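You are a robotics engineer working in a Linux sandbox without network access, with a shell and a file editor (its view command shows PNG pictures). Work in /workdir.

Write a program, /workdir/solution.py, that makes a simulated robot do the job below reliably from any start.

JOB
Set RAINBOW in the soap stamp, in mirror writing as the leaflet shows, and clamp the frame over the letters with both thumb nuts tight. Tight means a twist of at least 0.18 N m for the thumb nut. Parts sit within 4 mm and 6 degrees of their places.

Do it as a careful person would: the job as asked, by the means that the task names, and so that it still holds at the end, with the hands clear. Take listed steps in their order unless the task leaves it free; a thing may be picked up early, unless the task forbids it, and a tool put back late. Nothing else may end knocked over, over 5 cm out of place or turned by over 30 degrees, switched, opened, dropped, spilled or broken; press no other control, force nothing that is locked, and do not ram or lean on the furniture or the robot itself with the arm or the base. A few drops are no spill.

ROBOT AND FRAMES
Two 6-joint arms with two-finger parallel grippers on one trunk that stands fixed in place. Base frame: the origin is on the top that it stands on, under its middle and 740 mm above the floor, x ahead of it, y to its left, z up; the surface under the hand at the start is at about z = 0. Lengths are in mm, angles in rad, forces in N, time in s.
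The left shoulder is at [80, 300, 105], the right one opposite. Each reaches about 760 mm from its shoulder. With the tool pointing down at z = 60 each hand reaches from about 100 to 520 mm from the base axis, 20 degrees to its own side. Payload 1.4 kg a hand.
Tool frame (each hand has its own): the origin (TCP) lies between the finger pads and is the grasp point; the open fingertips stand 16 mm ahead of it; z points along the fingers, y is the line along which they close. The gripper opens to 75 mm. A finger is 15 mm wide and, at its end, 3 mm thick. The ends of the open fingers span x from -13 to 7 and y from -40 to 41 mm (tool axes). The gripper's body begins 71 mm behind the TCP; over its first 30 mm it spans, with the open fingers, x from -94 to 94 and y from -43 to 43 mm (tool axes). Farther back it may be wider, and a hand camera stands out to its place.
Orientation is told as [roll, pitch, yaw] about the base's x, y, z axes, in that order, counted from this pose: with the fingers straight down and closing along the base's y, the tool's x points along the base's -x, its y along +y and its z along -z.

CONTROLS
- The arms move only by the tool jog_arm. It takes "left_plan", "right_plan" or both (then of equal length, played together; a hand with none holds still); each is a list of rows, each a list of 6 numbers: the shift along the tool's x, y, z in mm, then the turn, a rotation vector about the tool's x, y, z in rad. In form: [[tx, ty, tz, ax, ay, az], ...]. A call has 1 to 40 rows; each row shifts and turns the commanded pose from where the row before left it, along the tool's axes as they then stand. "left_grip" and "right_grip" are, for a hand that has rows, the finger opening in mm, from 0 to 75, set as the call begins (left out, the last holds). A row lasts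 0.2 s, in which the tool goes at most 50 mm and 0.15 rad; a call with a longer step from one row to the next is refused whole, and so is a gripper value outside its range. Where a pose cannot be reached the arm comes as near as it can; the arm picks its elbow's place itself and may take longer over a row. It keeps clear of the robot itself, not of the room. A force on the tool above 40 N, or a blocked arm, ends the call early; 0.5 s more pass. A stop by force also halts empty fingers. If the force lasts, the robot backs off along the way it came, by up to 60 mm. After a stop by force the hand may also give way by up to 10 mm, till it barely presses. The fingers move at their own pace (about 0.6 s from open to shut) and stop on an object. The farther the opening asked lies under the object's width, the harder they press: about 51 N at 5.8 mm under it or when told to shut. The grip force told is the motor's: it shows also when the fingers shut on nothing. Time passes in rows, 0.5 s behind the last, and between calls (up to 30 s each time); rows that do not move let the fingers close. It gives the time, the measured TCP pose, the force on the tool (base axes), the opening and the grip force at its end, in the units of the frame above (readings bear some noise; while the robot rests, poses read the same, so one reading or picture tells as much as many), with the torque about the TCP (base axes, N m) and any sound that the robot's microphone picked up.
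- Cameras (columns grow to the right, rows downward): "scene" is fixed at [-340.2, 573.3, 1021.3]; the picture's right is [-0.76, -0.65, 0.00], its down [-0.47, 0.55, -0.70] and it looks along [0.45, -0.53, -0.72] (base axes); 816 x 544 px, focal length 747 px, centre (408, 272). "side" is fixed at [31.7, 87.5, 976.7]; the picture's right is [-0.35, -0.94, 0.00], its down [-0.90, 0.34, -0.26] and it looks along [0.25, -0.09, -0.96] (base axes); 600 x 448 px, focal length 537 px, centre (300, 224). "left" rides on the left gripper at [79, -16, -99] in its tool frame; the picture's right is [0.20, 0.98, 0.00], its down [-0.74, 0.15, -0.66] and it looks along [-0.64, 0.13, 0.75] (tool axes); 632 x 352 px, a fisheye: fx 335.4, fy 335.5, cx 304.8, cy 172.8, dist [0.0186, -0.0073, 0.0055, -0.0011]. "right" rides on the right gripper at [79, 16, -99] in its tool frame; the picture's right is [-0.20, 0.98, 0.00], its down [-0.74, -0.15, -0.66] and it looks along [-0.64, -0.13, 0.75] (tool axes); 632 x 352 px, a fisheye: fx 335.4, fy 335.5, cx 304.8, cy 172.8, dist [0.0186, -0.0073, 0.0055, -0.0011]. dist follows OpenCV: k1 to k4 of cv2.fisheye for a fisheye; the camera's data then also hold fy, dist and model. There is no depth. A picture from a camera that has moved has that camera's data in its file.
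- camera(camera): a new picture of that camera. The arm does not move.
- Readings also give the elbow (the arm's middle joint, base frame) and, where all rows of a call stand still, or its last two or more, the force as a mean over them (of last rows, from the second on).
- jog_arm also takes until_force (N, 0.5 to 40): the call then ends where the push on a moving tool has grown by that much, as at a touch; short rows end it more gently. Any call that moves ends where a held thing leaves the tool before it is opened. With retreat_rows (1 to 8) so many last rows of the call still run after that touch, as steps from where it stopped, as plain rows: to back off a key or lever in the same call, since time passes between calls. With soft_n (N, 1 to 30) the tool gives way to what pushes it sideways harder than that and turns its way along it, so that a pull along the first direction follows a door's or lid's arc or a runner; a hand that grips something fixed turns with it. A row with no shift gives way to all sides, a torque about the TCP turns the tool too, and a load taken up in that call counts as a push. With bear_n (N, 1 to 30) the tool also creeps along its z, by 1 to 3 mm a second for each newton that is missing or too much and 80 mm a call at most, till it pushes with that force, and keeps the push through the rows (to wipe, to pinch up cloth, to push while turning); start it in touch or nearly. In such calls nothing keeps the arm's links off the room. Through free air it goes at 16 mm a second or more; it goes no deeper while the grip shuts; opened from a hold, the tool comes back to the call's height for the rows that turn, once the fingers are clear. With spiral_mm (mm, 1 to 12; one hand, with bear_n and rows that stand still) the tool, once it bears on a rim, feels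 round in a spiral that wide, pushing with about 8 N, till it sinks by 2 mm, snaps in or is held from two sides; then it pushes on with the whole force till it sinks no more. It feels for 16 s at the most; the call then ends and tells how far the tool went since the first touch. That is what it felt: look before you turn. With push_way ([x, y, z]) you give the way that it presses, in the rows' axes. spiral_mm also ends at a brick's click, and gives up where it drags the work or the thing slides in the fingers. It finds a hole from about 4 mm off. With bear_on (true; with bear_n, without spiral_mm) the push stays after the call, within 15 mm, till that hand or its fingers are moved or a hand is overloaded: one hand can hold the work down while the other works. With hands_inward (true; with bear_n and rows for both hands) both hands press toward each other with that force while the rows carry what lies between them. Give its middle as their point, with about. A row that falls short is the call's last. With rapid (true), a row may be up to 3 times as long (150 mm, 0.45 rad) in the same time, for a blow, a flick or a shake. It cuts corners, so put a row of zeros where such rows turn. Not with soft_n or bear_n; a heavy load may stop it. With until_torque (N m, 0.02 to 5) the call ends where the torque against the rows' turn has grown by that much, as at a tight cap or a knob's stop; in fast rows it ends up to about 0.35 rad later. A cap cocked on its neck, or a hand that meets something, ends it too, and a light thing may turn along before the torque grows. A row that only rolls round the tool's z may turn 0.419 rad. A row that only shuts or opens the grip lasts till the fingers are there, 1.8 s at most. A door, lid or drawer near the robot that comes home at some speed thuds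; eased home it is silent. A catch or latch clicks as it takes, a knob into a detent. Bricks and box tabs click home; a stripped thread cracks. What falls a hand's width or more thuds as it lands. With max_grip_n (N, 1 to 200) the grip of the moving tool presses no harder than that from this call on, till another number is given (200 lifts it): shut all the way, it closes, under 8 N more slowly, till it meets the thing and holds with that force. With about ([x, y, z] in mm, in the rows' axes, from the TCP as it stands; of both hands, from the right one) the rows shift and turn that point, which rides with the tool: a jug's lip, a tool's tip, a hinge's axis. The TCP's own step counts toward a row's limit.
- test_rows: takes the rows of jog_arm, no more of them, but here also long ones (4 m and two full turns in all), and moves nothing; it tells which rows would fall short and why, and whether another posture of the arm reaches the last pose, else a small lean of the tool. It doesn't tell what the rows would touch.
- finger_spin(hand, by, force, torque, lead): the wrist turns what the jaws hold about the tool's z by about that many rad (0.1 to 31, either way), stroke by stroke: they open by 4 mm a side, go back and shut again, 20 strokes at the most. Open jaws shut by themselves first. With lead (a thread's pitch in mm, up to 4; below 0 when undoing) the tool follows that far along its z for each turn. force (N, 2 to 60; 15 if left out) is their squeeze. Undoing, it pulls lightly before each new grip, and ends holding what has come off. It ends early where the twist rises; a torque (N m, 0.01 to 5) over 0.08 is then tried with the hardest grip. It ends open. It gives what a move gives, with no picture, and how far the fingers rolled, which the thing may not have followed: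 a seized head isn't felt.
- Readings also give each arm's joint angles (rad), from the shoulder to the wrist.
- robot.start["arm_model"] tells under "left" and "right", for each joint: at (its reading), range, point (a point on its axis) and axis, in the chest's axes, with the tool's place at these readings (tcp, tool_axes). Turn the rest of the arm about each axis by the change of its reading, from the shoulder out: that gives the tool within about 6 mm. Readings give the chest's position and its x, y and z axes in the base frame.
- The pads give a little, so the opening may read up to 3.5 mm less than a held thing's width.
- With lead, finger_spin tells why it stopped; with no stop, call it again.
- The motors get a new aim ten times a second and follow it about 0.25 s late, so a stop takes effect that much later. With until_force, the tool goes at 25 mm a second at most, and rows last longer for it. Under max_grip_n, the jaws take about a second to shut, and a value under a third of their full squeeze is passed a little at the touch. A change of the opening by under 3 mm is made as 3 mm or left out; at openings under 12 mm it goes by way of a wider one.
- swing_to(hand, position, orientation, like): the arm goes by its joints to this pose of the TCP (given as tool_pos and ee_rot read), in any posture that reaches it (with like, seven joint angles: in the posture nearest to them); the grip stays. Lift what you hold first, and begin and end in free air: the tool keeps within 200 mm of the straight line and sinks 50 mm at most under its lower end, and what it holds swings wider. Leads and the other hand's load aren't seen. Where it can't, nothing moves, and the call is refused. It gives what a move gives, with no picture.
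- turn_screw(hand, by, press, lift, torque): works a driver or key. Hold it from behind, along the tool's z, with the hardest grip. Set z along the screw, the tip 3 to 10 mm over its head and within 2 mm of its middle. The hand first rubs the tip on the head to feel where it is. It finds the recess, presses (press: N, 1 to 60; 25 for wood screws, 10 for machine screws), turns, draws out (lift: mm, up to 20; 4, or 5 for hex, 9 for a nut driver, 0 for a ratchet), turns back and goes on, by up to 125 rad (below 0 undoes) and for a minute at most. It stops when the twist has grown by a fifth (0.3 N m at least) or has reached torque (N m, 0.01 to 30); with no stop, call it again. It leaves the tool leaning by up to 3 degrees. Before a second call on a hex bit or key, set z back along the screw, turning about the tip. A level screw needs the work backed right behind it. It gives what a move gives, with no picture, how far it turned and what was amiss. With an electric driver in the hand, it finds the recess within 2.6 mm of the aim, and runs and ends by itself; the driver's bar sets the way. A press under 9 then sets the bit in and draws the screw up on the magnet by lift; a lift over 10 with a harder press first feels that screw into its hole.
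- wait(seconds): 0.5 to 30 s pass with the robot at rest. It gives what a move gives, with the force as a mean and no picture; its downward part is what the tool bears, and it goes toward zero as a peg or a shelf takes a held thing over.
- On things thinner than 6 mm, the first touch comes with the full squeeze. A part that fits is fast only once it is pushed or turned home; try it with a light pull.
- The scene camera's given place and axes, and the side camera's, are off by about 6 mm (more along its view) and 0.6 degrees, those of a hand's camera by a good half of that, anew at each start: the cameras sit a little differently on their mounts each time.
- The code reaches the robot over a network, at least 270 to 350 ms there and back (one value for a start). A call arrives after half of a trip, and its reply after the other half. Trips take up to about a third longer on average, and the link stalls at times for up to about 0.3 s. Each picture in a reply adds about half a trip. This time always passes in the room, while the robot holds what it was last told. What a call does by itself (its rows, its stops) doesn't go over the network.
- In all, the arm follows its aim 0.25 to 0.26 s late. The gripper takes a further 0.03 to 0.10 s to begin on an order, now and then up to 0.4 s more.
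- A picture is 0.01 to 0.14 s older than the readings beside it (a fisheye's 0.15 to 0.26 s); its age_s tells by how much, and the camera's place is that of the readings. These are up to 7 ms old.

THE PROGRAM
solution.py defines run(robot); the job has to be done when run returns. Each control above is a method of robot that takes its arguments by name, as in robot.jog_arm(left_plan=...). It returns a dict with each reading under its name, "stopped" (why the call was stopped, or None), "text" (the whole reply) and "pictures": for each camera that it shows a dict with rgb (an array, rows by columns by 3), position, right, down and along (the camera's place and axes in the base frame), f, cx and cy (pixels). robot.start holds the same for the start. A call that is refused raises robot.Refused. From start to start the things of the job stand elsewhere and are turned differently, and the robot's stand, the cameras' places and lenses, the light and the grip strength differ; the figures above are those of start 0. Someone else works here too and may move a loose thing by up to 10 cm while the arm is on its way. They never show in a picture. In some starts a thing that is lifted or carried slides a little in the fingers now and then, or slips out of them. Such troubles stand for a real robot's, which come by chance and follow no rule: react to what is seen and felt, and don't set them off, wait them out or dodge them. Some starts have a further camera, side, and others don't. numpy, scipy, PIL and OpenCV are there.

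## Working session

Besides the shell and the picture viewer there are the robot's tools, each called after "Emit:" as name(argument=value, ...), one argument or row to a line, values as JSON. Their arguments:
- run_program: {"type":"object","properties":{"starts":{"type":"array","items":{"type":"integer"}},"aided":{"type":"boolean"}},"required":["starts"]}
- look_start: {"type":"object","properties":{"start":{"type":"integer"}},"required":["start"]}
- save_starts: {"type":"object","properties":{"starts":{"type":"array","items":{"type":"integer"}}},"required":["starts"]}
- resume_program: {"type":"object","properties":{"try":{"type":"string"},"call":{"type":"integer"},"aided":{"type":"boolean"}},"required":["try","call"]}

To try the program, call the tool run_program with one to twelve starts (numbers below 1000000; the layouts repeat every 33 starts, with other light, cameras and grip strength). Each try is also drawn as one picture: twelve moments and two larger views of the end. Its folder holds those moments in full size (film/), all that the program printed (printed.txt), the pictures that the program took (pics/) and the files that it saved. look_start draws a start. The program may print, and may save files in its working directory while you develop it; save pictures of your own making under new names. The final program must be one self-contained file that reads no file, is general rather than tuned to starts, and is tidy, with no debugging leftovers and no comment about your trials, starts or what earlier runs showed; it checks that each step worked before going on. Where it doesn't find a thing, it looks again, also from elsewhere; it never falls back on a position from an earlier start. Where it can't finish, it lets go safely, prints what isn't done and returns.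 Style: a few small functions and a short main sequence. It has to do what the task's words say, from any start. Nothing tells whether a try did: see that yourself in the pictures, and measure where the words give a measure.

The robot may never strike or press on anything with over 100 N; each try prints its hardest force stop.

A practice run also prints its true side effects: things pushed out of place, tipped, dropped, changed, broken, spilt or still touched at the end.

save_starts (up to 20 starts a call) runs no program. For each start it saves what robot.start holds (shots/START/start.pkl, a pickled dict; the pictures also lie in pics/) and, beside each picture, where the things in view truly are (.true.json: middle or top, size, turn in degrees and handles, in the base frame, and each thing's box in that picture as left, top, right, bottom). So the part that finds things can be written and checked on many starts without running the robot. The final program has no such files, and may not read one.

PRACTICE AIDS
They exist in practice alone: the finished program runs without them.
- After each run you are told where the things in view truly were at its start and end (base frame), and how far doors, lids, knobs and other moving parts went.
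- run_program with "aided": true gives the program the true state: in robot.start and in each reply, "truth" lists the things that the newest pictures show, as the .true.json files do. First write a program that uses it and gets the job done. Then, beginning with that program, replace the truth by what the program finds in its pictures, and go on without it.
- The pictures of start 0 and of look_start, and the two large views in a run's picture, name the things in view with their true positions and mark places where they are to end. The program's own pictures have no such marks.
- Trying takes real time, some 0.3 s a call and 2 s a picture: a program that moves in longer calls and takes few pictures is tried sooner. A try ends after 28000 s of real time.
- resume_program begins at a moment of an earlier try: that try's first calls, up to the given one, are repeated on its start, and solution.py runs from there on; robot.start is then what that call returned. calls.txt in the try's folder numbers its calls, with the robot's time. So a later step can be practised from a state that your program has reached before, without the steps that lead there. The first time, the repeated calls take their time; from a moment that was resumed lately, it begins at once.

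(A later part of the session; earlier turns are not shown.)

```bash
cd /workdir; cat src/a_geo.py src/b_shape.py src/e_world.py
```

```text
import functools

import cv2
import numpy as np
from scipy import ndimage
from scipy.spatial import ConvexHull
from scipy.spatial.transform import Rotation

X, Y, Z = np.eye(3)
DEG = np.pi / 180


# ---------------------------------------------------------------- geometry

def pose(place=(0, 0, 0), turn=(0, 0, 0)):
    """4x4 poses from places and rotation vectors; leading axes broadcast."""
    place, turn = np.broadcast_arrays(np.asarray(place, float), np.asarray(turn, float))
    out = np.zeros(place.shape[:-1] + (4, 4))
    out[..., :3, :3] = Rotation.from_rotvec(turn.reshape(-1, 3).copy()).as_matrix().reshape(turn.shape + (3,))
    out[..., :3, 3], out[..., 3, 3] = place, 1
    return out


def turn(axis, angle):
    return pose(turn=np.multiply.outer(angle, axis))


def twist(six):
    return pose(six[..., :3], six[..., 3:])


def untwist(m):
    return np.concatenate([m[..., :3, 3], Rotation.from_matrix(m[..., :3, :3]).as_rotvec()], -1)


def grid(*axes):
    return np.stack(np.meshgrid(*axes, indexing="ij"), -1).reshape(-1, len(axes)).astype(float)


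def carry(m, points):
    return points @ np.swapaxes(m[..., :3, :3], -1, -2) + m[..., None, :3, 3]


def between(a, b, steps):
    """Poses on the straight way from a (left out) to b."""
    return a @ twist(np.linspace(0, 1, steps + 1)[1:, None] * untwist(inv(a) @ b))


def alike(a, b, distance, angle):
    change = untwist(inv(a) @ b)
    return norm(change[:3]) < distance and norm(change[3:]) < angle


inv, norm = np.linalg.inv, np.linalg.norm
DOWN = turn(Y, np.pi)


# ---------------------------------------------------------------- kinematics

LINKS = pose([(0, 0, 0), (20, 0, 0), (0, 0, 264), (-60, 0, 245), (0, 0, 74), (0, 0, 0), (44, 0, 166.25)])
AXES = [Z, Y, Y, Y, X, Z]
LOW, HIGH = np.array([(-2.5, -1.536, 0.35, -1.536, -1.536, -2.059), (2.5, 2.059, 3.054, 1.536, 1.536, 2.059)])


def forward(q, joints=6):
    """The tool's pose in the arm's own frame, or that of one of its links."""
    m = np.eye(4)
    for i in range(joints):
        m = m @ LINKS[i] @ turn(AXES[i], q[..., i])
    return m @ LINKS[joints]


def inverse(m):
    """The joint angles for poses in the arm's own frame, elbow up."""
    x, y, z = np.moveaxis((m @ inv(LINKS[6]))[..., :3, 3], -1, 0)
    swing = np.arctan2(y, x)
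    r = turn(Z, -swing) @ m
    pitch = np.arctan2(r[..., 0, 2], r[..., 2, 2]) % (2 * np.pi)
    out, up = np.hypot(x, y) - 20 - 74 * np.sin(pitch), z - 74 * np.cos(pitch)
    upper, fore = 264, np.hypot(60, 245)
    bend = np.arccos(np.clip((out ** 2 + up ** 2 - upper ** 2 - fore ** 2) / (2 * upper * fore), -1, 1))
    shoulder = np.arctan2(out, up) - np.arctan2(fore * np.sin(bend), upper + fore * np.cos(bend))
    elbow = bend + np.arctan2(60, 245)
    return np.stack([swing, shoulder, elbow, pitch - shoulder - elbow,
                     np.arcsin(np.clip(-r[..., 1, 2], -1, 1)), np.arctan2(r[..., 1, 0], r[..., 1, 1])], -1)


# ---------------------------------------------------------------- shapes

def box(x, y, low, high):
    return grid((-x / 2, x / 2), (-y / 2, y / 2), (low, high))


def disc(radius, low, high, x=0, sides=16):
    angle, z = grid(np.arange(sides) * 2 * np.pi / sides, (low, high)).T
    return np.c_[x + radius * np.cos(angle), radius * np.sin(angle), z]


def unit(v):
    return v / (norm(v, axis=-1, keepdims=True) + 1e-12)


def depth(solid, points):
    """How far points lie outside a convex solid that is given by its planes."""
    return (points @ solid[:, :3].T + solid[:, 3]).max(-1)


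def edge_samples(corners, step):
    """Rows of (point, tangent, normal of one face, normal of the other) along a convex solid's edges."""
    hull, rows = ConvexHull(corners), []
    for i, j in ((i, j) for i, near in enumerate(hull.neighbors) for j in near if i < j):
        left, right = hull.equations[[i, j], :3]
        a, b = corners[np.intersect1d(*hull.simplices[[i, j]])]
        count = max(1, round(norm(b - a) / step)) if left @ right < 0.999 else 0
        rows += [(a + (b - a) * (k + 0.75) / (count + 0.5), unit(b - a), left, right) for k in range(count)]
    return np.array(rows)


def face_samples(corners, step):
    """Rows of (point, normal) spread evenly over a convex solid."""
    hull = ConvexHull(corners)
    a, b, c = np.swapaxes(corners[hull.simplices], 0, 1)
    share = np.cumsum(np.r_[0, norm(np.cross(b - a, c - a), axis=1) / 2 / step ** 2])
    n = np.arange(0.5, share[-1])
    face, part = np.divmod(np.interp(n, share, np.arange(len(share))), 1)
    k, u, v = face.astype(int), np.sqrt(part)[:, None], (n * 0.618 % 1)[:, None]
    return np.stack([a[k] + u * (b[k] - a[k] + v * (c[k] - b[k])), hull.equations[k, :3]], 1)


class Shape:
    """A rigid body of convex parts. `patches` paint the faces inside them in another colour."""

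    def __init__(self, colour, parts, step, holes=(), patches=(), rests=(np.eye(4),), rounding=0.0):
        planes = lambda corners: np.unique(ConvexHull(corners).equations.round(6), axis=0)
        self.colour, self.parts, self.step, self.rounding = colour, parts, step, rounding
        self.corners = np.vstack(parts)
        self.solids = [planes(part) for part in parts]
        self.middle = (self.corners.min(0) + self.corners.max(0)) / 2
        self.radius = norm(self.corners - self.middle, axis=1).max()
        self.skin = self.exposed([face_samples(part, step) for part in parts])
        self.outline = edge_samples(self.corners, step * 1.5)
        self.edges = self.exposed([edge_samples(part, min(step / 2, 4)) for part in parts])
        self.edges[:, 0] -= rounding * unit(self.edges[:, 2] + self.edges[:, 3])
        for hole in holes:
            rim = edge_samples(hole, 3)
            rim[:, 2:] = np.where(abs(rim[:, 2:, 2:]) > 0.9, rim[:, 2:], 0)
            self.edges = np.vstack([self.edges, rim[rim[:, 2:, 2].any(1)]])
        self.paint = np.full(len(self.skin), COLOURS.index(colour))
        for other, patch in patches:
            self.paint[depth(planes(patch), self.skin[:, 0]) < 0.1] = COLOURS.index(other)
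        self.pale = np.isin(self.paint, [COLOURS.index("white"), COLOURS.index("wood")])
        self.rests = np.array([pose(-Z * carry(rest, self.corners)[:, 2].min()) @ rest for rest in rests])

    def exposed(self, samples):
        """Drops the samples of each part that touch another part."""
        return np.vstack([rows[np.all([(depth(solid, rows[:, 0]) > 0.05) | (i == j)
                                       for j, solid in enumerate(self.solids)], 0)] for i, rows in enumerate(samples)])


HUES = dict(red=(0.37, 0.275), orange=(0.235, 0.335), yellow=(0.075, 0.37), green=(-0.235, 0.18), teal=(-0.21, -0.06),
            blue=(-0.08, -0.21), purple=(0.12, -0.11), brass=(0.14, 0.32), wood=(0.06, 0.135), grey=(0, 0.035))
WOOD = np.float32([125, 98, 68])
COLOURS = [*HUES, "white", "black", "beech"]

LETTERS = dict(R=("red", 13), A=("orange", 14), I=("yellow", 10), N=("green", 14), B=("teal", 13), O=("blue", 14),
               W=("purple", 17))
TALL, FLOOR, DECK, POCKET, STUD, STUD_TOP = 29, 17, 22, 98, 88, 40


def block_shape(colour, width):
    rests = [np.eye(4), turn(X, np.pi)] + [turn(axis, side * angle * DEG) for axis, angle in ((Y, 90), (X, 100))
                                           for side in (1, -1)]
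    return Shape(colour, [box(width, 20, 6, TALL), box(width, 28, 0, 6)], 3.6, rests=rests, rounding=0.2,
                 patches=[("white", box(20, 22, TALL, TALL + 1))])


@functools.cache
def fingers(opening):
    """Both fingers in the tool's frame, from their cross-sections."""
    cuts = [(16, (-5, 4.2), (0, 2.2)), (8, (-13, 5.8), (0, 4.2)), (-10.4, (-29.3, 5.8), (0.9, 7.6)),
            (-50.4, (-65.3, 5.8), (3.4, 24.2))]
    cuts = [grid(x, y, [z]) + Y * opening / 2 for z, x, y in cuts]
    shape = Shape("black", [np.vstack(pair) * (1, side, 1) for pair in zip(cuts, cuts[1:]) for side in (1, -1)], 6)
    shape.outline = shape.edges = shape.edges[shape.edges[:, 0, 2] > -42]
    return shape


@functools.cache
def hand_points(opening):
    """Points on the hand's outside in the tool's frame: fingers, their carriers, body, camera and wrist."""
    parts = [box(96, opening + 80, -72, -52) - 42 * X, box(102, 94, -101, -72) - 43 * X,
             box(34, 66, -125, -86) + 80 * X, disc(38, -250, -101, -44, 8)]
    parts = fingers(opening).parts + parts
    return np.vstack(parts + [edge_samples(part, np.interp(part[:, 2].min(), (-70, -10), (25, 3)))[:, 0] for part in parts])


Shape.kind = property(lambda s: "frame" if s is FRAME else "nut" if s is NUT else "block")
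HAND_HULL = hand_points(34)[ConvexHull(hand_points(34)).vertices]
WINDOW = box(99, 21.7, 0, 8)
STAMP = Shape("white", [box(210, 44, 0, DECK)] + [disc(2.7, DECK, STUD_TOP, x, 8) for x in (-STUD, STUD)], 11,
              holes=[box(POCKET, 29.2, FLOOR, DECK)])
FRAME = Shape("black", [box(204, 40, 0, 8)], 9, holes=[WINDOW], patches=[("wood", WINDOW)])
NUT = Shape("brass", [disc(12.5, 0, 12)], 3.6, rounding=0.35, patches=[("black", disc(2.5, 0, 12))])
RACK = Shape("beech", [box(216, 44, 0, 12)], 11)
PALM = Shape("black", [box(102, 150, -101, -54) - 43 * X], 40)
TRUNK = Shape("black", [disc(50, 0, 90), disc(30, 90, 600)], 60)
FOOT = Shape("black", [box(108, 224, 0, 48), disc(52, 48, 190)], 40)


# ---------------------------------------------------------------- things and looking

STROKES = dict(    # the letters that have a right way up, seen from above; a face spans -10 to 10 both ways
    R=[(6, -7), (6, 6), (3, 7), (-2, 7), (-5, 5), (-5, 2), (-2, 0), (6, -0.5), (-1, -0.5), (-5.5, -7)],
    A=[(-6, -6.5), (0, 6.5), (6, -6.5), (4.3, -2.7), (-4.3, -2.7)],
    B=[(6, 0.6), (-3, 0.6), (-5, 3.5), (-3, 6.5), (4, 7), (6, 5.5), (6, -5.5), (3, -7), (-3, -6.7), (-6, -3.5), (-3, 0.6)],
    W=[(-7, 6.3), (-3.6, -6.5), (0, 2.5), (3.6, -6.5), (7, 6.3)])
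LOOSE, FLAT = np.array([40, 40, 2, 0.08, 0.08, 0.5]), np.array([40, 40, 0.3, 0.003, 0.003, 0.5])
IN_HAND = np.array([1.2, 0.3, 1.2, 0.01, 0.03, 0.01])
STANDING = np.array([3, 3, 1, 0.006, 0.006, 0.12])
SEATS = dict(block=([2, 3, 0.2, 0.004, 0.06, 0.04], [4, 1.8, 2, 0.1, 0.1, 0.15]),
             frame=([1.5, 1.5, 4, 0.04, 0.03, 0.01], [2.5, 2.5, 2.5, 0.08, 0.03, 0.05]),
             nut=([1, 1, 4, 0.02, 0.02, 0], [2.5, 2.5, 2.5, 0.2, 0.2, 4]))
SHIFT = np.array([40, 40, 0, 0, 0, 1])
FARTHEST = np.array([14, 14, 14, 0.3, 0.3, 0.3])
PROVEN = 0.66    # a thing that has fitted this well is no longer searched for
HALF_TURN = turn(Z, np.pi)


class Thing:
    """Something on the top or in a hand. It is `sure` while the pictures show it where it is thought to be."""

    def __init__(self, name, shape, belief, sigma=LOOSE):
        self.name, self.shape, self.belief, self.sigma = name, shape, belief, sigma
        self.part = belief.add(sigma)
        self.anchor, self.holder, self.sure, self.worth, self.upright = None, None, False, 0, 0
        self.grasp, self.grudge = None, 0

    def put(self, anchor, sigma, holder=None):
        self.anchor, self.holder = anchor, holder
        self.belief.reset(self.part, sigma)

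    def local(self, x=None):
        return nudge(self.anchor, (self.belief.x if x is None else x)[..., self.part], self.shape)

    def pose(self, x=None):
        return self.holder.pose(x) @ self.local(x) if self.holder else self.local(x)

    def middle(self):
        return carry(self.pose(), self.shape.middle[None])[0]


def track(view, thing, least=0.45, shaded=False):
    """Fits a thing near where it is thought to be and updates the belief.
    Tells whether it is there, or None if too little of it is in sight."""
    belief, shape = thing.belief, thing.shape
    relative = lambda x: inv(view.place(x)) @ thing.pose(x)
    x = belief.x
    place, rate = belief.linearise(relative, x)
    view.focus(thing, shaded)
    if match(view, shape, place[None])[1] < 0.15:
        return None
    root = np.linalg.cholesky(inv(inv(rate @ belief.cov @ rate.T + np.eye(6) * 1e-9) + np.diag(FARTHEST ** -2)))
    guesses = place @ twist(RANDOM.normal(size=(400, 6)) @ root.T * np.linspace(0, 1.6, 400)[:, None])
    found, _ = climb(view, shape, guesses, lambda m, six: m @ twist(six @ root.T * 0.6))
    coarse = np.diag(np.repeat([1, shape.radius ** 2 / 9], 3))
    for reach in (0, 0, 3.5, 3, 2, 2):
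        if reach:
            points, tangents = visible_edges(view, shape, place, lambda p: carry(thing.pose(x), p)[:, 2])
            if len(points) < 20:
                return None
            firmness, pull, support = edge_terms(view, shape, place, points, tangents, reach)
        else:
            firmness, pull = coarse, coarse @ untwist(inv(place) @ found)
        x, cov, surprise = belief.weigh(x, rate, firmness, pull)
        place, rate = belief.linearise(relative, x)
    (fit,), (share,) = match(view, shape, place[None])
    note("track", view, thing, place, points, least, fit=fit, share=share, support=support, surprise=surprise)
    if fit < 0.3 or support < least or surprise > 30:
        return False if share > 0.5 else None
    belief.x, belief.cov = x, cov
    thing.worth = max(thing.worth - 0.03 * share * (thing.worth < PROVEN), merit(view, shape, place[None])[0])
    return True


def read_letter(view, block):
    """Gathers evidence on which way up a block's letter stands, and turns its pose round if need be."""
    place = inv(view.place(block.belief.x)) @ block.pose()
    face = grid(np.linspace(-8, 8, 13), np.linspace(-8.5, 8.5, 17))
    points = np.c_[face * (LETTERS[block.name][1] / 20, 1), np.full(len(face), TALL)]
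    points = carry(place, points + grid((-0.8, 0, 0.8), (-0.8, 0, 0.8), [0])[:, None])
    if unit(place[:3, 3]) @ place[:3, 2] > -0.3 or view.pixels(points)[2].mean() < 0.95:
        return
    strokes = np.array(STROKES[block.name])
    ink = np.linspace(strokes[:-1], strokes[1:], 12).reshape(-1, 2)
    drawn = np.exp(-norm((face[:, None] - ink) * (1, 1.4), axis=-1).min(1) ** 2 / 5)
    likeness = np.corrcoef(-view.sample(view.project(points)).sum(-1), [drawn, drawn[::-1]])[:-2, -2:].max(0)
    block.upright += (likeness[0] - likeness[1]) * (200 / norm(place[:3, 3])) ** 2
    note("letter", view, block, place, upright=block.upright)
    if block.upright < 0:
        block.anchor, block.upright = block.anchor @ HALF_TURN, -block.upright


class World:
    def __init__(self, robot):
        self.robot, self.belief = robot, Belief()
        self.arms = [Arm(robot, side, self.belief) for side in ("right", "left")]
        make = lambda name, shape, sigma=LOOSE: Thing(name, shape, self.belief, sigma)
        self.stamp, self.rack = make("stamp", STAMP, FLAT), make("rack", RACK, FLAT * (1, 1, 5, 5, 5, 1))
        self.frame = make("frame", FRAME, LOOSE * (1, 1, 0.5, 0.15, 0.15, 1))
        self.blocks = [make(letter, block_shape(*LETTERS[letter])) for letter in LETTERS]
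        self.nuts = [make(f"nut {i}", NUT, LOOSE * (1, 1, 0.5, 0.25, 0.25, 0)) for i in (1, 2)]
        self.things = [self.stamp, self.frame, *self.blocks, *self.nuts, self.rack]
        for arm in self.arms:
            arm.jaws = make("fingers", fingers(75))
            arm.jaws.put(np.eye(4), [0.1, 0.1, 0.1, 0, 0, 0], arm)
        self.own = [(TRUNK, pose(-30 * X))] + [(FOOT, pose(arm.base[:3, 3] * (1, 1, 0))) for arm in self.arms]
        self.spots = np.stack(np.meshgrid(np.arange(-60, 640, 4.0), np.arange(-680, 680, 4), 0, indexing="ij"), -1)[:, :, 0]
        self.votes, self.room = np.zeros(self.spots.shape[:2]), np.full(self.spots.shape[:2], 40.0)

    def standing(self):
        return [thing for thing in self.things if thing.anchor is not None and thing.holder not in self.arms]

    def draw(self, view, things):
        to_camera = inv(view.place(self.belief.x))
        for thing in things:
            view.layers.pop(thing, None)
            if thing.sure:
                view.draw(thing, thing.shape, to_camera @ thing.pose(), 1)

    def look(self, arm, *wanted):
        """Takes a picture with a hand camera, updates all that it shows and searches it for what is missing.
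        Returns the view; its `seen` holds the things that were recognised."""
        view = arm.view()
        for thing in wanted:
            self.belief.loosen(thing.part, IN_HAND if thing.holder in self.arms else np.minimum(thing.sigma, SHIFT / thing.shape.radius))
        if not arm.jaws.sure and arm.opening > 74:
            arm.jaws.sure = track(view, arm.jaws)
        for i, (shape, place) in enumerate(self.own + [(fingers(round(arm.opening)), arm.tool()), (PALM, arm.tool())]):
            view.draw(i, shape, inv(view.place(self.belief.x)) @ place, 1.2)
        self.draw(view, self.things)
        for thing in sorted(self.things, key=lambda thing: (not thing.sure, not thing.holder in self.arms, thing.shape.radius < 60)):
            there = None
            near = thing.sure and not thing.holder and norm(thing.middle() - view.place(self.belief.x)[:3, 3]) < 320
            if near or thing.sure and thing in wanted:
                there = track(view, thing, shaded=thing in wanted)
            if there is False and thing is not self.stamp and not thing.holder:
                thing.sure, thing.worth = False, 0
            if thing.worth < PROVEN and not thing.holder and self.seek(view, thing):
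                there = thing.sure = True
            self.draw(view, [thing] * (there is not None))
            if there:
                view.seen.add(thing)
                if thing.name in STROKES:
                    read_letter(view, thing)
        note("look", view, self, arm, wanted, view.seen)
        return view

    def seek(self, view, thing):
        """Searches the top near a camera for a thing."""
        camera, spots = view.place(self.belief.x), self.spots.reshape(-1, 3)
        spots = spots[norm(spots - camera[:3, 3], axis=1) < 380]
        for base, top in ((self.stamp, DECK - 2), (self.rack, 11)):
            if base.sure and thing not in (self.stamp, self.rack):
                spots[depth(base.shape.solids[0], carry(inv(base.pose()), spots + 6 * Z)) < 0, 2] = top
        before = thing.anchor, self.belief.x.copy(), self.belief.cov.copy()
        view.focus(thing)
        for place, worth in search(view, camera, thing.shape, spots):
            note("lead", thing, place, worth)
            if worth > max(0.45, thing.worth + 0.03) and match(view, thing.shape, (inv(camera) @ place)[None])[1] > 0.7:
                thing.put(place if place[0, 1] >= 0 else place @ HALF_TURN, thing.sigma)
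                if track(view, thing, 0.6):
                    thing.upright = 0
                    return True
                thing.anchor, self.belief.x, self.belief.cov = before[0], before[1].copy(), before[2].copy()
        return False

    def chart(self, views):
        """Maps how far each spot of the top is from clutter, which is wherever the pictures do not show it bare."""
        for view in views:
            self.draw(view, self.things)
            view.focus(None)
            row, column, clear = view.pixels(carry(inv(view.place(self.belief.x)), self.spots))
            self.votes += clear * (view.maps[COLOURS.index("wood"), row, column] - 0.4)
        for thing in self.standing():
            local = carry(inv(thing.pose()), self.spots + Z * thing.middle()[2])
            self.votes[depth(thing.shape.solids[0], local) < (18 if thing is self.stamp else 8)] = 9
        clutter = ndimage.binary_opening(self.votes < 0, np.ones((3, 3)))
        self.room = 4 * (ndimage.distance_transform_edt(~clutter) - ndimage.distance_transform_edt(clutter))
        note("chart", self)
```

```bash
cd /workdir; cat src/f_plan.py src/g_grasp.py; cat w/resume.py w/show.sh w/probe.py w/build.sh
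```

```text
# ---------------------------------------------------------------- moving clear of things

HOME = np.array([0, -0.1, 1.7, 1.3, 0, 0])
FOLDED = np.array([-0.5, -0.8, 2.6, 0.2, 0, 0])
NEAR, FAR = (-0.4, 1.95, 1.45, 0), (0.1, 1.55, 1.3, 0)
SWEEP = np.array([(0.6, *FAR, 1.5), (0.6, *FAR, 0), (1.0, *FAR, -0.8), (1.2, *FAR, 0.8), (1.5, *NEAR, 1.5), (1.4, *NEAR, 0),
                  (0.8, *NEAR, -0.8), (0, *NEAR, -1.5), (-0.2, *NEAR, 0.8), (-0.8, *NEAR, 0.4), (-0.3, *FAR, 0)])


def gaps(world, points, skip=()):
    """How far each set of points (the last axis but one) stays from everything that stands on the top.
    Clutter counts as 55 mm high, and broad clutter as a steep slope."""
    cells = ((points[..., :2] - world.spots[0, 0, :2]) / 4).round().astype(int).clip(0, np.subtract(world.room.shape, 1))
    room, height = world.room[cells[..., 0], cells[..., 1]], points[..., 2]
    out = np.maximum(room, np.minimum(height - 55, (height + 2 * room) / 2.3)).min(-1).clip(None, 40)
    low, high = points[..., :2].min((0, 1), initial=1e3), points[..., :2].max((0, 1), initial=-1e3)
    for shape, place in world.own + [(thing.shape, thing.pose()) for thing in world.standing() if thing not in skip]:
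        if np.any(abs(place[:2, 3] - (low + high) / 2) > (high - low) / 2 + shape.radius + 40):
            continue
        local = carry(inv(place), points)
        near = (abs(local - shape.middle) < np.ptp(shape.corners, axis=0) / 2 + 40).all(-1)
        gap = np.full(near.shape, 40.0)
        gap[near] = np.min([depth(solid, local[near]) for solid in shape.solids], 0)
        out = np.minimum(out, gap.min(-1))
    return out


def clearance(world, arm, q, opening, load=None, skip=()):
    """The least room around the hand, and the points `load` that it carries, at each set of joint angles."""
    points = hand_points(2 * round(opening / 2))
    placed = carry(arm.tool(q), points if load is None else np.vstack([points, load]))
    return np.minimum(gaps(world, placed, skip), placed[..., :len(points), 2][..., points[:, 2] < 0].min(-1))


def load_points(arm):
    return carry(arm.held.local(), arm.held.shape.outline[:, 0]) if arm.held else None


def rise(arm, q, height):
    """The joint path straight up until the tool is at least this high."""
    place = arm.tool(q)
    climb = max(height - place[2, 3], 0)
    return arm.raised(place, np.linspace(0, climb, 1 + int(np.ceil(climb / 10))))


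def route(world, arm, goal, opening):
    """The clearest of a few joint paths to the goal: up, across (if need be drawn in) and down."""
    options = []
    for drawn_in in (False, True):
        for height in (0, 80, 110, 140):
            up, down = rise(arm, arm.q, height), rise(arm, goal, height)[::-1]
            stops = [up[-1]] + [(up[-1] + down[0]) / 2 * (0.8, 0, 0, 0, 0, 1) + HOME] * drawn_in + [down[0]]
            across = np.vstack([np.linspace(a, b, 2 + int(abs(b - a).sum() / 0.14))[1:] for a, b in zip(stops, stops[1:])])
            path = np.vstack([up, across, down])
            room = clearance(world, arm, path, opening, load_points(arm))
            low = carry(arm.tool(across), hand_points(0) if not arm.held else load_points(arm))[..., 2].min()
            worth = min(room[len(up):len(up) + len(across)].min(), low - 20, room.min() + 15, 15)
            options.append((worth - 100 * (arm.leeway(path[1:]).min() < -0.02), -len(path), len(options), path[1:]))
            if options[-1][0] >= 15:
                return options[-1][-1]
    return max(options)[-1]


def travel(world, arm, goal, opening=None):
    """Takes an arm to the goal's joint angles; the other arm is folded away first."""
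    for other in world.arms:
        if other is not arm and abs(other.q - folded(other)).max() > 0.1 and abs(goal - folded(arm)).max() > 0:
            travel(world, other, folded(other))
    if arm.adrift:
        arm.follow(rise(arm, arm.q, 95))
        arm.realign()
    path = route(world, arm, goal, max(arm.opening, opening or 0))
    arm.follow(path, grip=opening, rest=3)


def folded(arm):
    return FOLDED * arm.mirror


def viewpoints(world, thing, arms):
    """Ways (arm, joint angles) to look at a thing from over it, the most convenient first."""
    yaw, height = grid(np.arange(0, 360, 20) * DEG, (85, 115)).T
    options = []
    for arm in arms:
        q = arm.raised(pose(thing.middle() * (1, 1, 0), np.outer(yaw, Z)) @ DOWN, height)
        worth = np.minimum(clearance(world, arm, q, 60), 25) - 3 * abs(q[:, 5]) - abs(q - arm.q).max(1) + height / 30
        worth += 20 * (arm.tool(q)[:, 2, 2] ** 2 - 1) - norm(thing.middle() - arm.base[:3, 3]) / 60
        options += [(w, arm, angles) for w, angles, ok in zip(worth, q, arm.leeway(q) > 0) if ok and w > -15]
    return [option[1:] for option in sorted(options, key=lambda option: -option[0])]


def inspect(world, thing, arms, tries=3):
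    """Looks at a thing from over where it is thought to be, from other sides if that fails."""
    used = []
    for arm, q in viewpoints(world, thing, arms):
        if len(used) < tries and all(arm is not other or abs(q[5] - roll) > 0.9 for other, roll in used):
            used.append((arm, q[5]))
            travel(world, arm, q, 60)
            if thing in world.look(arm, thing).seen:
                return True
    return False


def sweep(world, arm, until=None):
    """Looks over an arm's half of the top. The many views of the same things also calibrate the arm."""
    views = []
    for q in SWEEP * arm.mirror + RANDOM.normal(0, 0.1 * bool(until), SWEEP.shape) * (1, 0, 0, 0, 0, 3):
        if until and until.sure:
            break
        travel(world, arm, q, 14 if arm.jaws.sure else 75)
        views.append(world.look(arm))
    world.chart(views)


def find(world, thing):
    """Makes sure where a thing is: looks where it was last, then all over the top."""
    if not thing.sure and thing.anchor is not None:
        inspect(world, thing, world.arms)
    for arm in world.arms * 2:
        if not thing.sure:
            sweep(world, arm, thing)
    if not thing.sure:
        raise Trouble(f"{thing.name} is nowhere to be seen")


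def fold(world):
    for arm in world.arms:
        if abs(arm.q - folded(arm)).max() > 0.1:
            travel(world, arm, folded(arm))


# ---------------------------------------------------------------- choosing grasps

SLACK = 14    # how much wider than a thing the fingers open


@functools.cache
def grasps(shape):
    """The ways to hold a shape: the tool's poses in its frame, the widths between the fingers, and their costs."""
    if shape is NUT:
        height, ways = 8, grid(np.arange(0, 360, 20), (-20, -10, 0, 10, 20), [0], [0])
    elif shape is FRAME:
        height, ways = 8, grid((0, 180), (-30, -15, 0, 15, 30), [0], [0])
    else:
        height, ways = 21, grid((0, 90, 180, 270), np.arange(-180, 180, 15), (-5.5, -3.5, -1.5, 1, 3.5), (0, 3.5))
    yaw, pitch, aside, back = ways.T
    tools = pose(Z * height, np.outer(yaw * DEG, Z)) @ turn(Y, pitch * DEG) @ DOWN @ pose(np.c_[aside, 0 * back, -10 - back])
    widths = np.ptp(tools[:, :3, 1] @ shape.parts[0].T, axis=1).round()
    tips = [carry(tool, fingers(width).edges[:, 0]) for tool, width in zip(tools, widths)]
    free = np.min([depth(solid, np.array(tips)) for solid in shape.solids], (0, 2)) > -1
    free &= abs(aside) < np.ptp(tools[:, :3, 0] @ shape.parts[0].T, axis=1) / 2 - 1.2
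    return tools[free], widths[free], (abs(aside + 0.5) / 8 + back / 5)[free]


def efforts(world, thing, places, base=0.0, slacks=(SLACK,)):
    """How awkward it is to hold a thing, by [place, arm, grasp], on top of `base`; inf where it can't be done.
    The room around the hand is checked, for the best of them, with the fingers open by each of the slacks."""
    tools, widths, _ = grasps(thing.shape)
    total = np.where(-places[:, 2, :3] @ tools[:, :3, 2].T > 0.62, 0, np.inf)[:, None] + np.zeros((2, 1)) + base
    for a, arm in enumerate(world.arms):
        p, g = np.nonzero(total[:, a] < np.inf)
        held = places[p] @ tools[g]
        q = arm.solve(held)
        lowest = (held[:, 2] @ np.c_[HAND_HULL, np.ones(len(HAND_HULL))].T).min(1)
        cost = 3 * np.hypot(*held[:, 2, :2].T) + 8 * (0.2 - arm.leeway(q)).clip(0) + abs(q[:, 5]) / 10
        total[p, a, g] += np.where((arm.leeway(q) > 0) & (lowest > 0.5), cost, np.inf)
        if slacks:
            best = np.argsort(total[p, a, g])[:500]
            room = np.full(len(p), -1.0)
            for width in np.unique(widths[g[best]]):
                some = best[(widths[g[best]] == width) & (total[p[best], a, g[best]] < np.inf)]
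                room[some] = np.min([gaps(world, carry(held[some], hand_points(max(width + slack, 0))), [thing])
                                     for slack in slacks], 0)
            total[p, a, g] += np.where(room > 0.8, 5 / room.clip(0.8), np.inf)
    return total


def free_places(world, thing):
    """Poses in which to set a thing down on the open top, where it then comes to rest, and what they cost."""
    spots = grid(np.arange(110, 380, 15), np.arange(-255, 260, 15), [0])
    cone = np.vstack([disc(r, z, z)[::2] for r, z in ((0, 5), (20, 5), (40, 5), (75, 45), (110, 80))])
    worth = gaps(world, spots[:, None] + cone, [thing]).clip(None, 15) - abs(spots[:, 1]) / 30 + RANDOM.normal(0, 1, len(spots))
    chosen = []
    for _ in range(5):
        chosen.append(spots[worth.argmax()])
        worth[norm(spots - chosen[-1], axis=1) < 70] = -99
    shape, upright = thing.shape, thing.pose()[2, 2] > 0.8
    tilts = pose(turn=np.array([(0, 0, 0)] if upright else [(0, 0, 0), (0, 15, 0), (0, -15, 0), (25, 0, 0), (-25, 0, 0)]) * DEG)
    rests = np.repeat(shape.rests[:1] if upright else shape.rests, len(tilts), 0)
    tilted = rests @ np.tile(tilts, (len(rests) // len(tilts), 1, 1))
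    tilted[:, 2, 3] -= carry(tilted, shape.corners)[..., 2].min(1)
    over = pose(np.array(chosen)[:, None], np.outer(np.arange(0, 360, 30) * DEG, Z)).reshape(-1, 1, 4, 4)
    places, rests = (over @ tilted).reshape(-1, 4, 4), (over @ rests).reshape(-1, 4, 4)
    room = gaps(world, carry(rests, shape.outline[:, 0]), [thing])
    return places, rests, np.where(room > 10, 30 / room.clip(10), np.inf) + norm(places - rests, axis=(1, 2)).clip(0, 2)


def parking(world, arm):
    """Where an arm can set down what it holds."""
    places, _, cost = free_places(world, arm.held)
    base = np.full((len(places), 2, len(grasps(arm.held.shape)[0])), np.inf)
    base[:, world.arms.index(arm), arm.held.grasp] = cost
    return places[efforts(world, arm.held, places, base).min((1, 2)).argmin()]


def plan(world, thing, goals, steepest):
    """The arm and grasp with which to take a thing, and the pose to bring it to: one of the goals (then with True)
    or else a place from which it can be taken better. At a goal the tool leans by no more than `steepest`."""
    tools, widths, costs = grasps(thing.shape)
    start = efforts(world, thing, thing.pose()[None], costs + thing.grudge)
    finish = efforts(world, thing, goals, np.where(-tools[:, 2, 2] > np.cos(steepest), 0, np.inf), (-6, SLACK))
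    direct = start + 2 * finish
    least = (costs + 2 * finish.min(0)).min()
    if direct.min() < least + 4.5:
        total, places = direct, goals
    else:
        places, rests, cost = free_places(world, thing)
        then = efforts(world, thing, rests, costs + 2 * finish.min(0), ()).min((1, 2))
        then = np.minimum(then, least + 20 - 8 * rests[:, 2, 2])
        total = efforts(world, thing, places, start + (cost + then + 1)[:, None, None])
        if direct.min() <= total.min():
            total, places = direct, goals
    if total.min() == np.inf:
        raise Trouble(f"no way to take {thing.name}")
    p, a, g = np.unravel_index(total.argmin(), total.shape)
    note("plan", thing.name, world.arms[a].side, g, "direct" if places is goals else places[p][:3, 3].round(), cost=total.min().round(1),
         direct=direct.min().round(1), least=least.round(1), tool=tools[g][:3].T[2:].round(1).tolist())
    return world.arms[a], g, places[p], places is goals
# python resume.py RUN NAME : builds solution.py so that it goes on at that mount of that run
import sys,glob,pickle,zlib,base64,os
d=sorted(glob.glob(f'/workdir/runs/{sys.argv[1]}*'))[0];name=sys.argv[2]
call,state=pickle.load(open(d+'/states.pkl','rb'))[1][name]
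start=pickle.load(open(d+'/log.pkl','rb'))[0][2]
start=dict(start,pictures={c:{k:v for k,v in p.items() if k!='rgb'} for c,p in start['pictures'].items()})
blob=base64.b85encode(zlib.compress(pickle.dumps((name,call,state,start)))).decode()
os.system('sh /workdir/w/build.sh')
open('/workdir/solution.py','a').write(f'\nimport zlib, base64\nDBG["resume"] = pickle.loads(zlib.decompress(base64.b85decode({blob!r})))\n')
print(os.path.basename(d),'call',call,len(blob))
# show.sh run [from]: the notes of a run without the sweep, looks cut short
f=$(ls -d /workdir/runs/$1*|head -1)/dbg.txt; sed -n "/mount ${2:-R}/,\$p" $f | awk -v w=${3:-150} '/^#/{print substr($0,1,w);next}{print substr($0,1,400)}'
# python probe.py RUN LOOK script.py : solution.py = state before that look + probe(world) of the script
import sys,glob,pickle,zlib,base64,os
d=sorted(glob.glob(f'/workdir/runs/{sys.argv[1]}*'))[0]
n,call,side,wanted,state=[s for s in pickle.load(open(d+'/states.pkl','rb'))[0] if s[0]==int(sys.argv[2])][0]
start=pickle.load(open(d+'/log.pkl','rb'))[0][2]
start=dict(start,pictures={c:{k:v for k,v in p.items() if k!='rgb'} for c,p in start['pictures'].items()})
blob=base64.b85encode(zlib.compress(pickle.dumps(('',call,state,start)))).decode()
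os.system('sh /workdir/w/build.sh')
open('/workdir/solution.py','a').write(f'\nimport zlib, base64\nDBG["resume"] = pickle.loads(zlib.decompress(base64.b85decode({blob!r})))\n'+open(sys.argv[3]).read()+'''
def _run(tap):
    w = World(tap); set_state(w, DBG.pop('resume')[2]); probe(w)
''')
print(os.path.basename(d),'call',call)
cd /workdir; cat src/[a-z]_*.py > solution.py; python -c "import solution"
```

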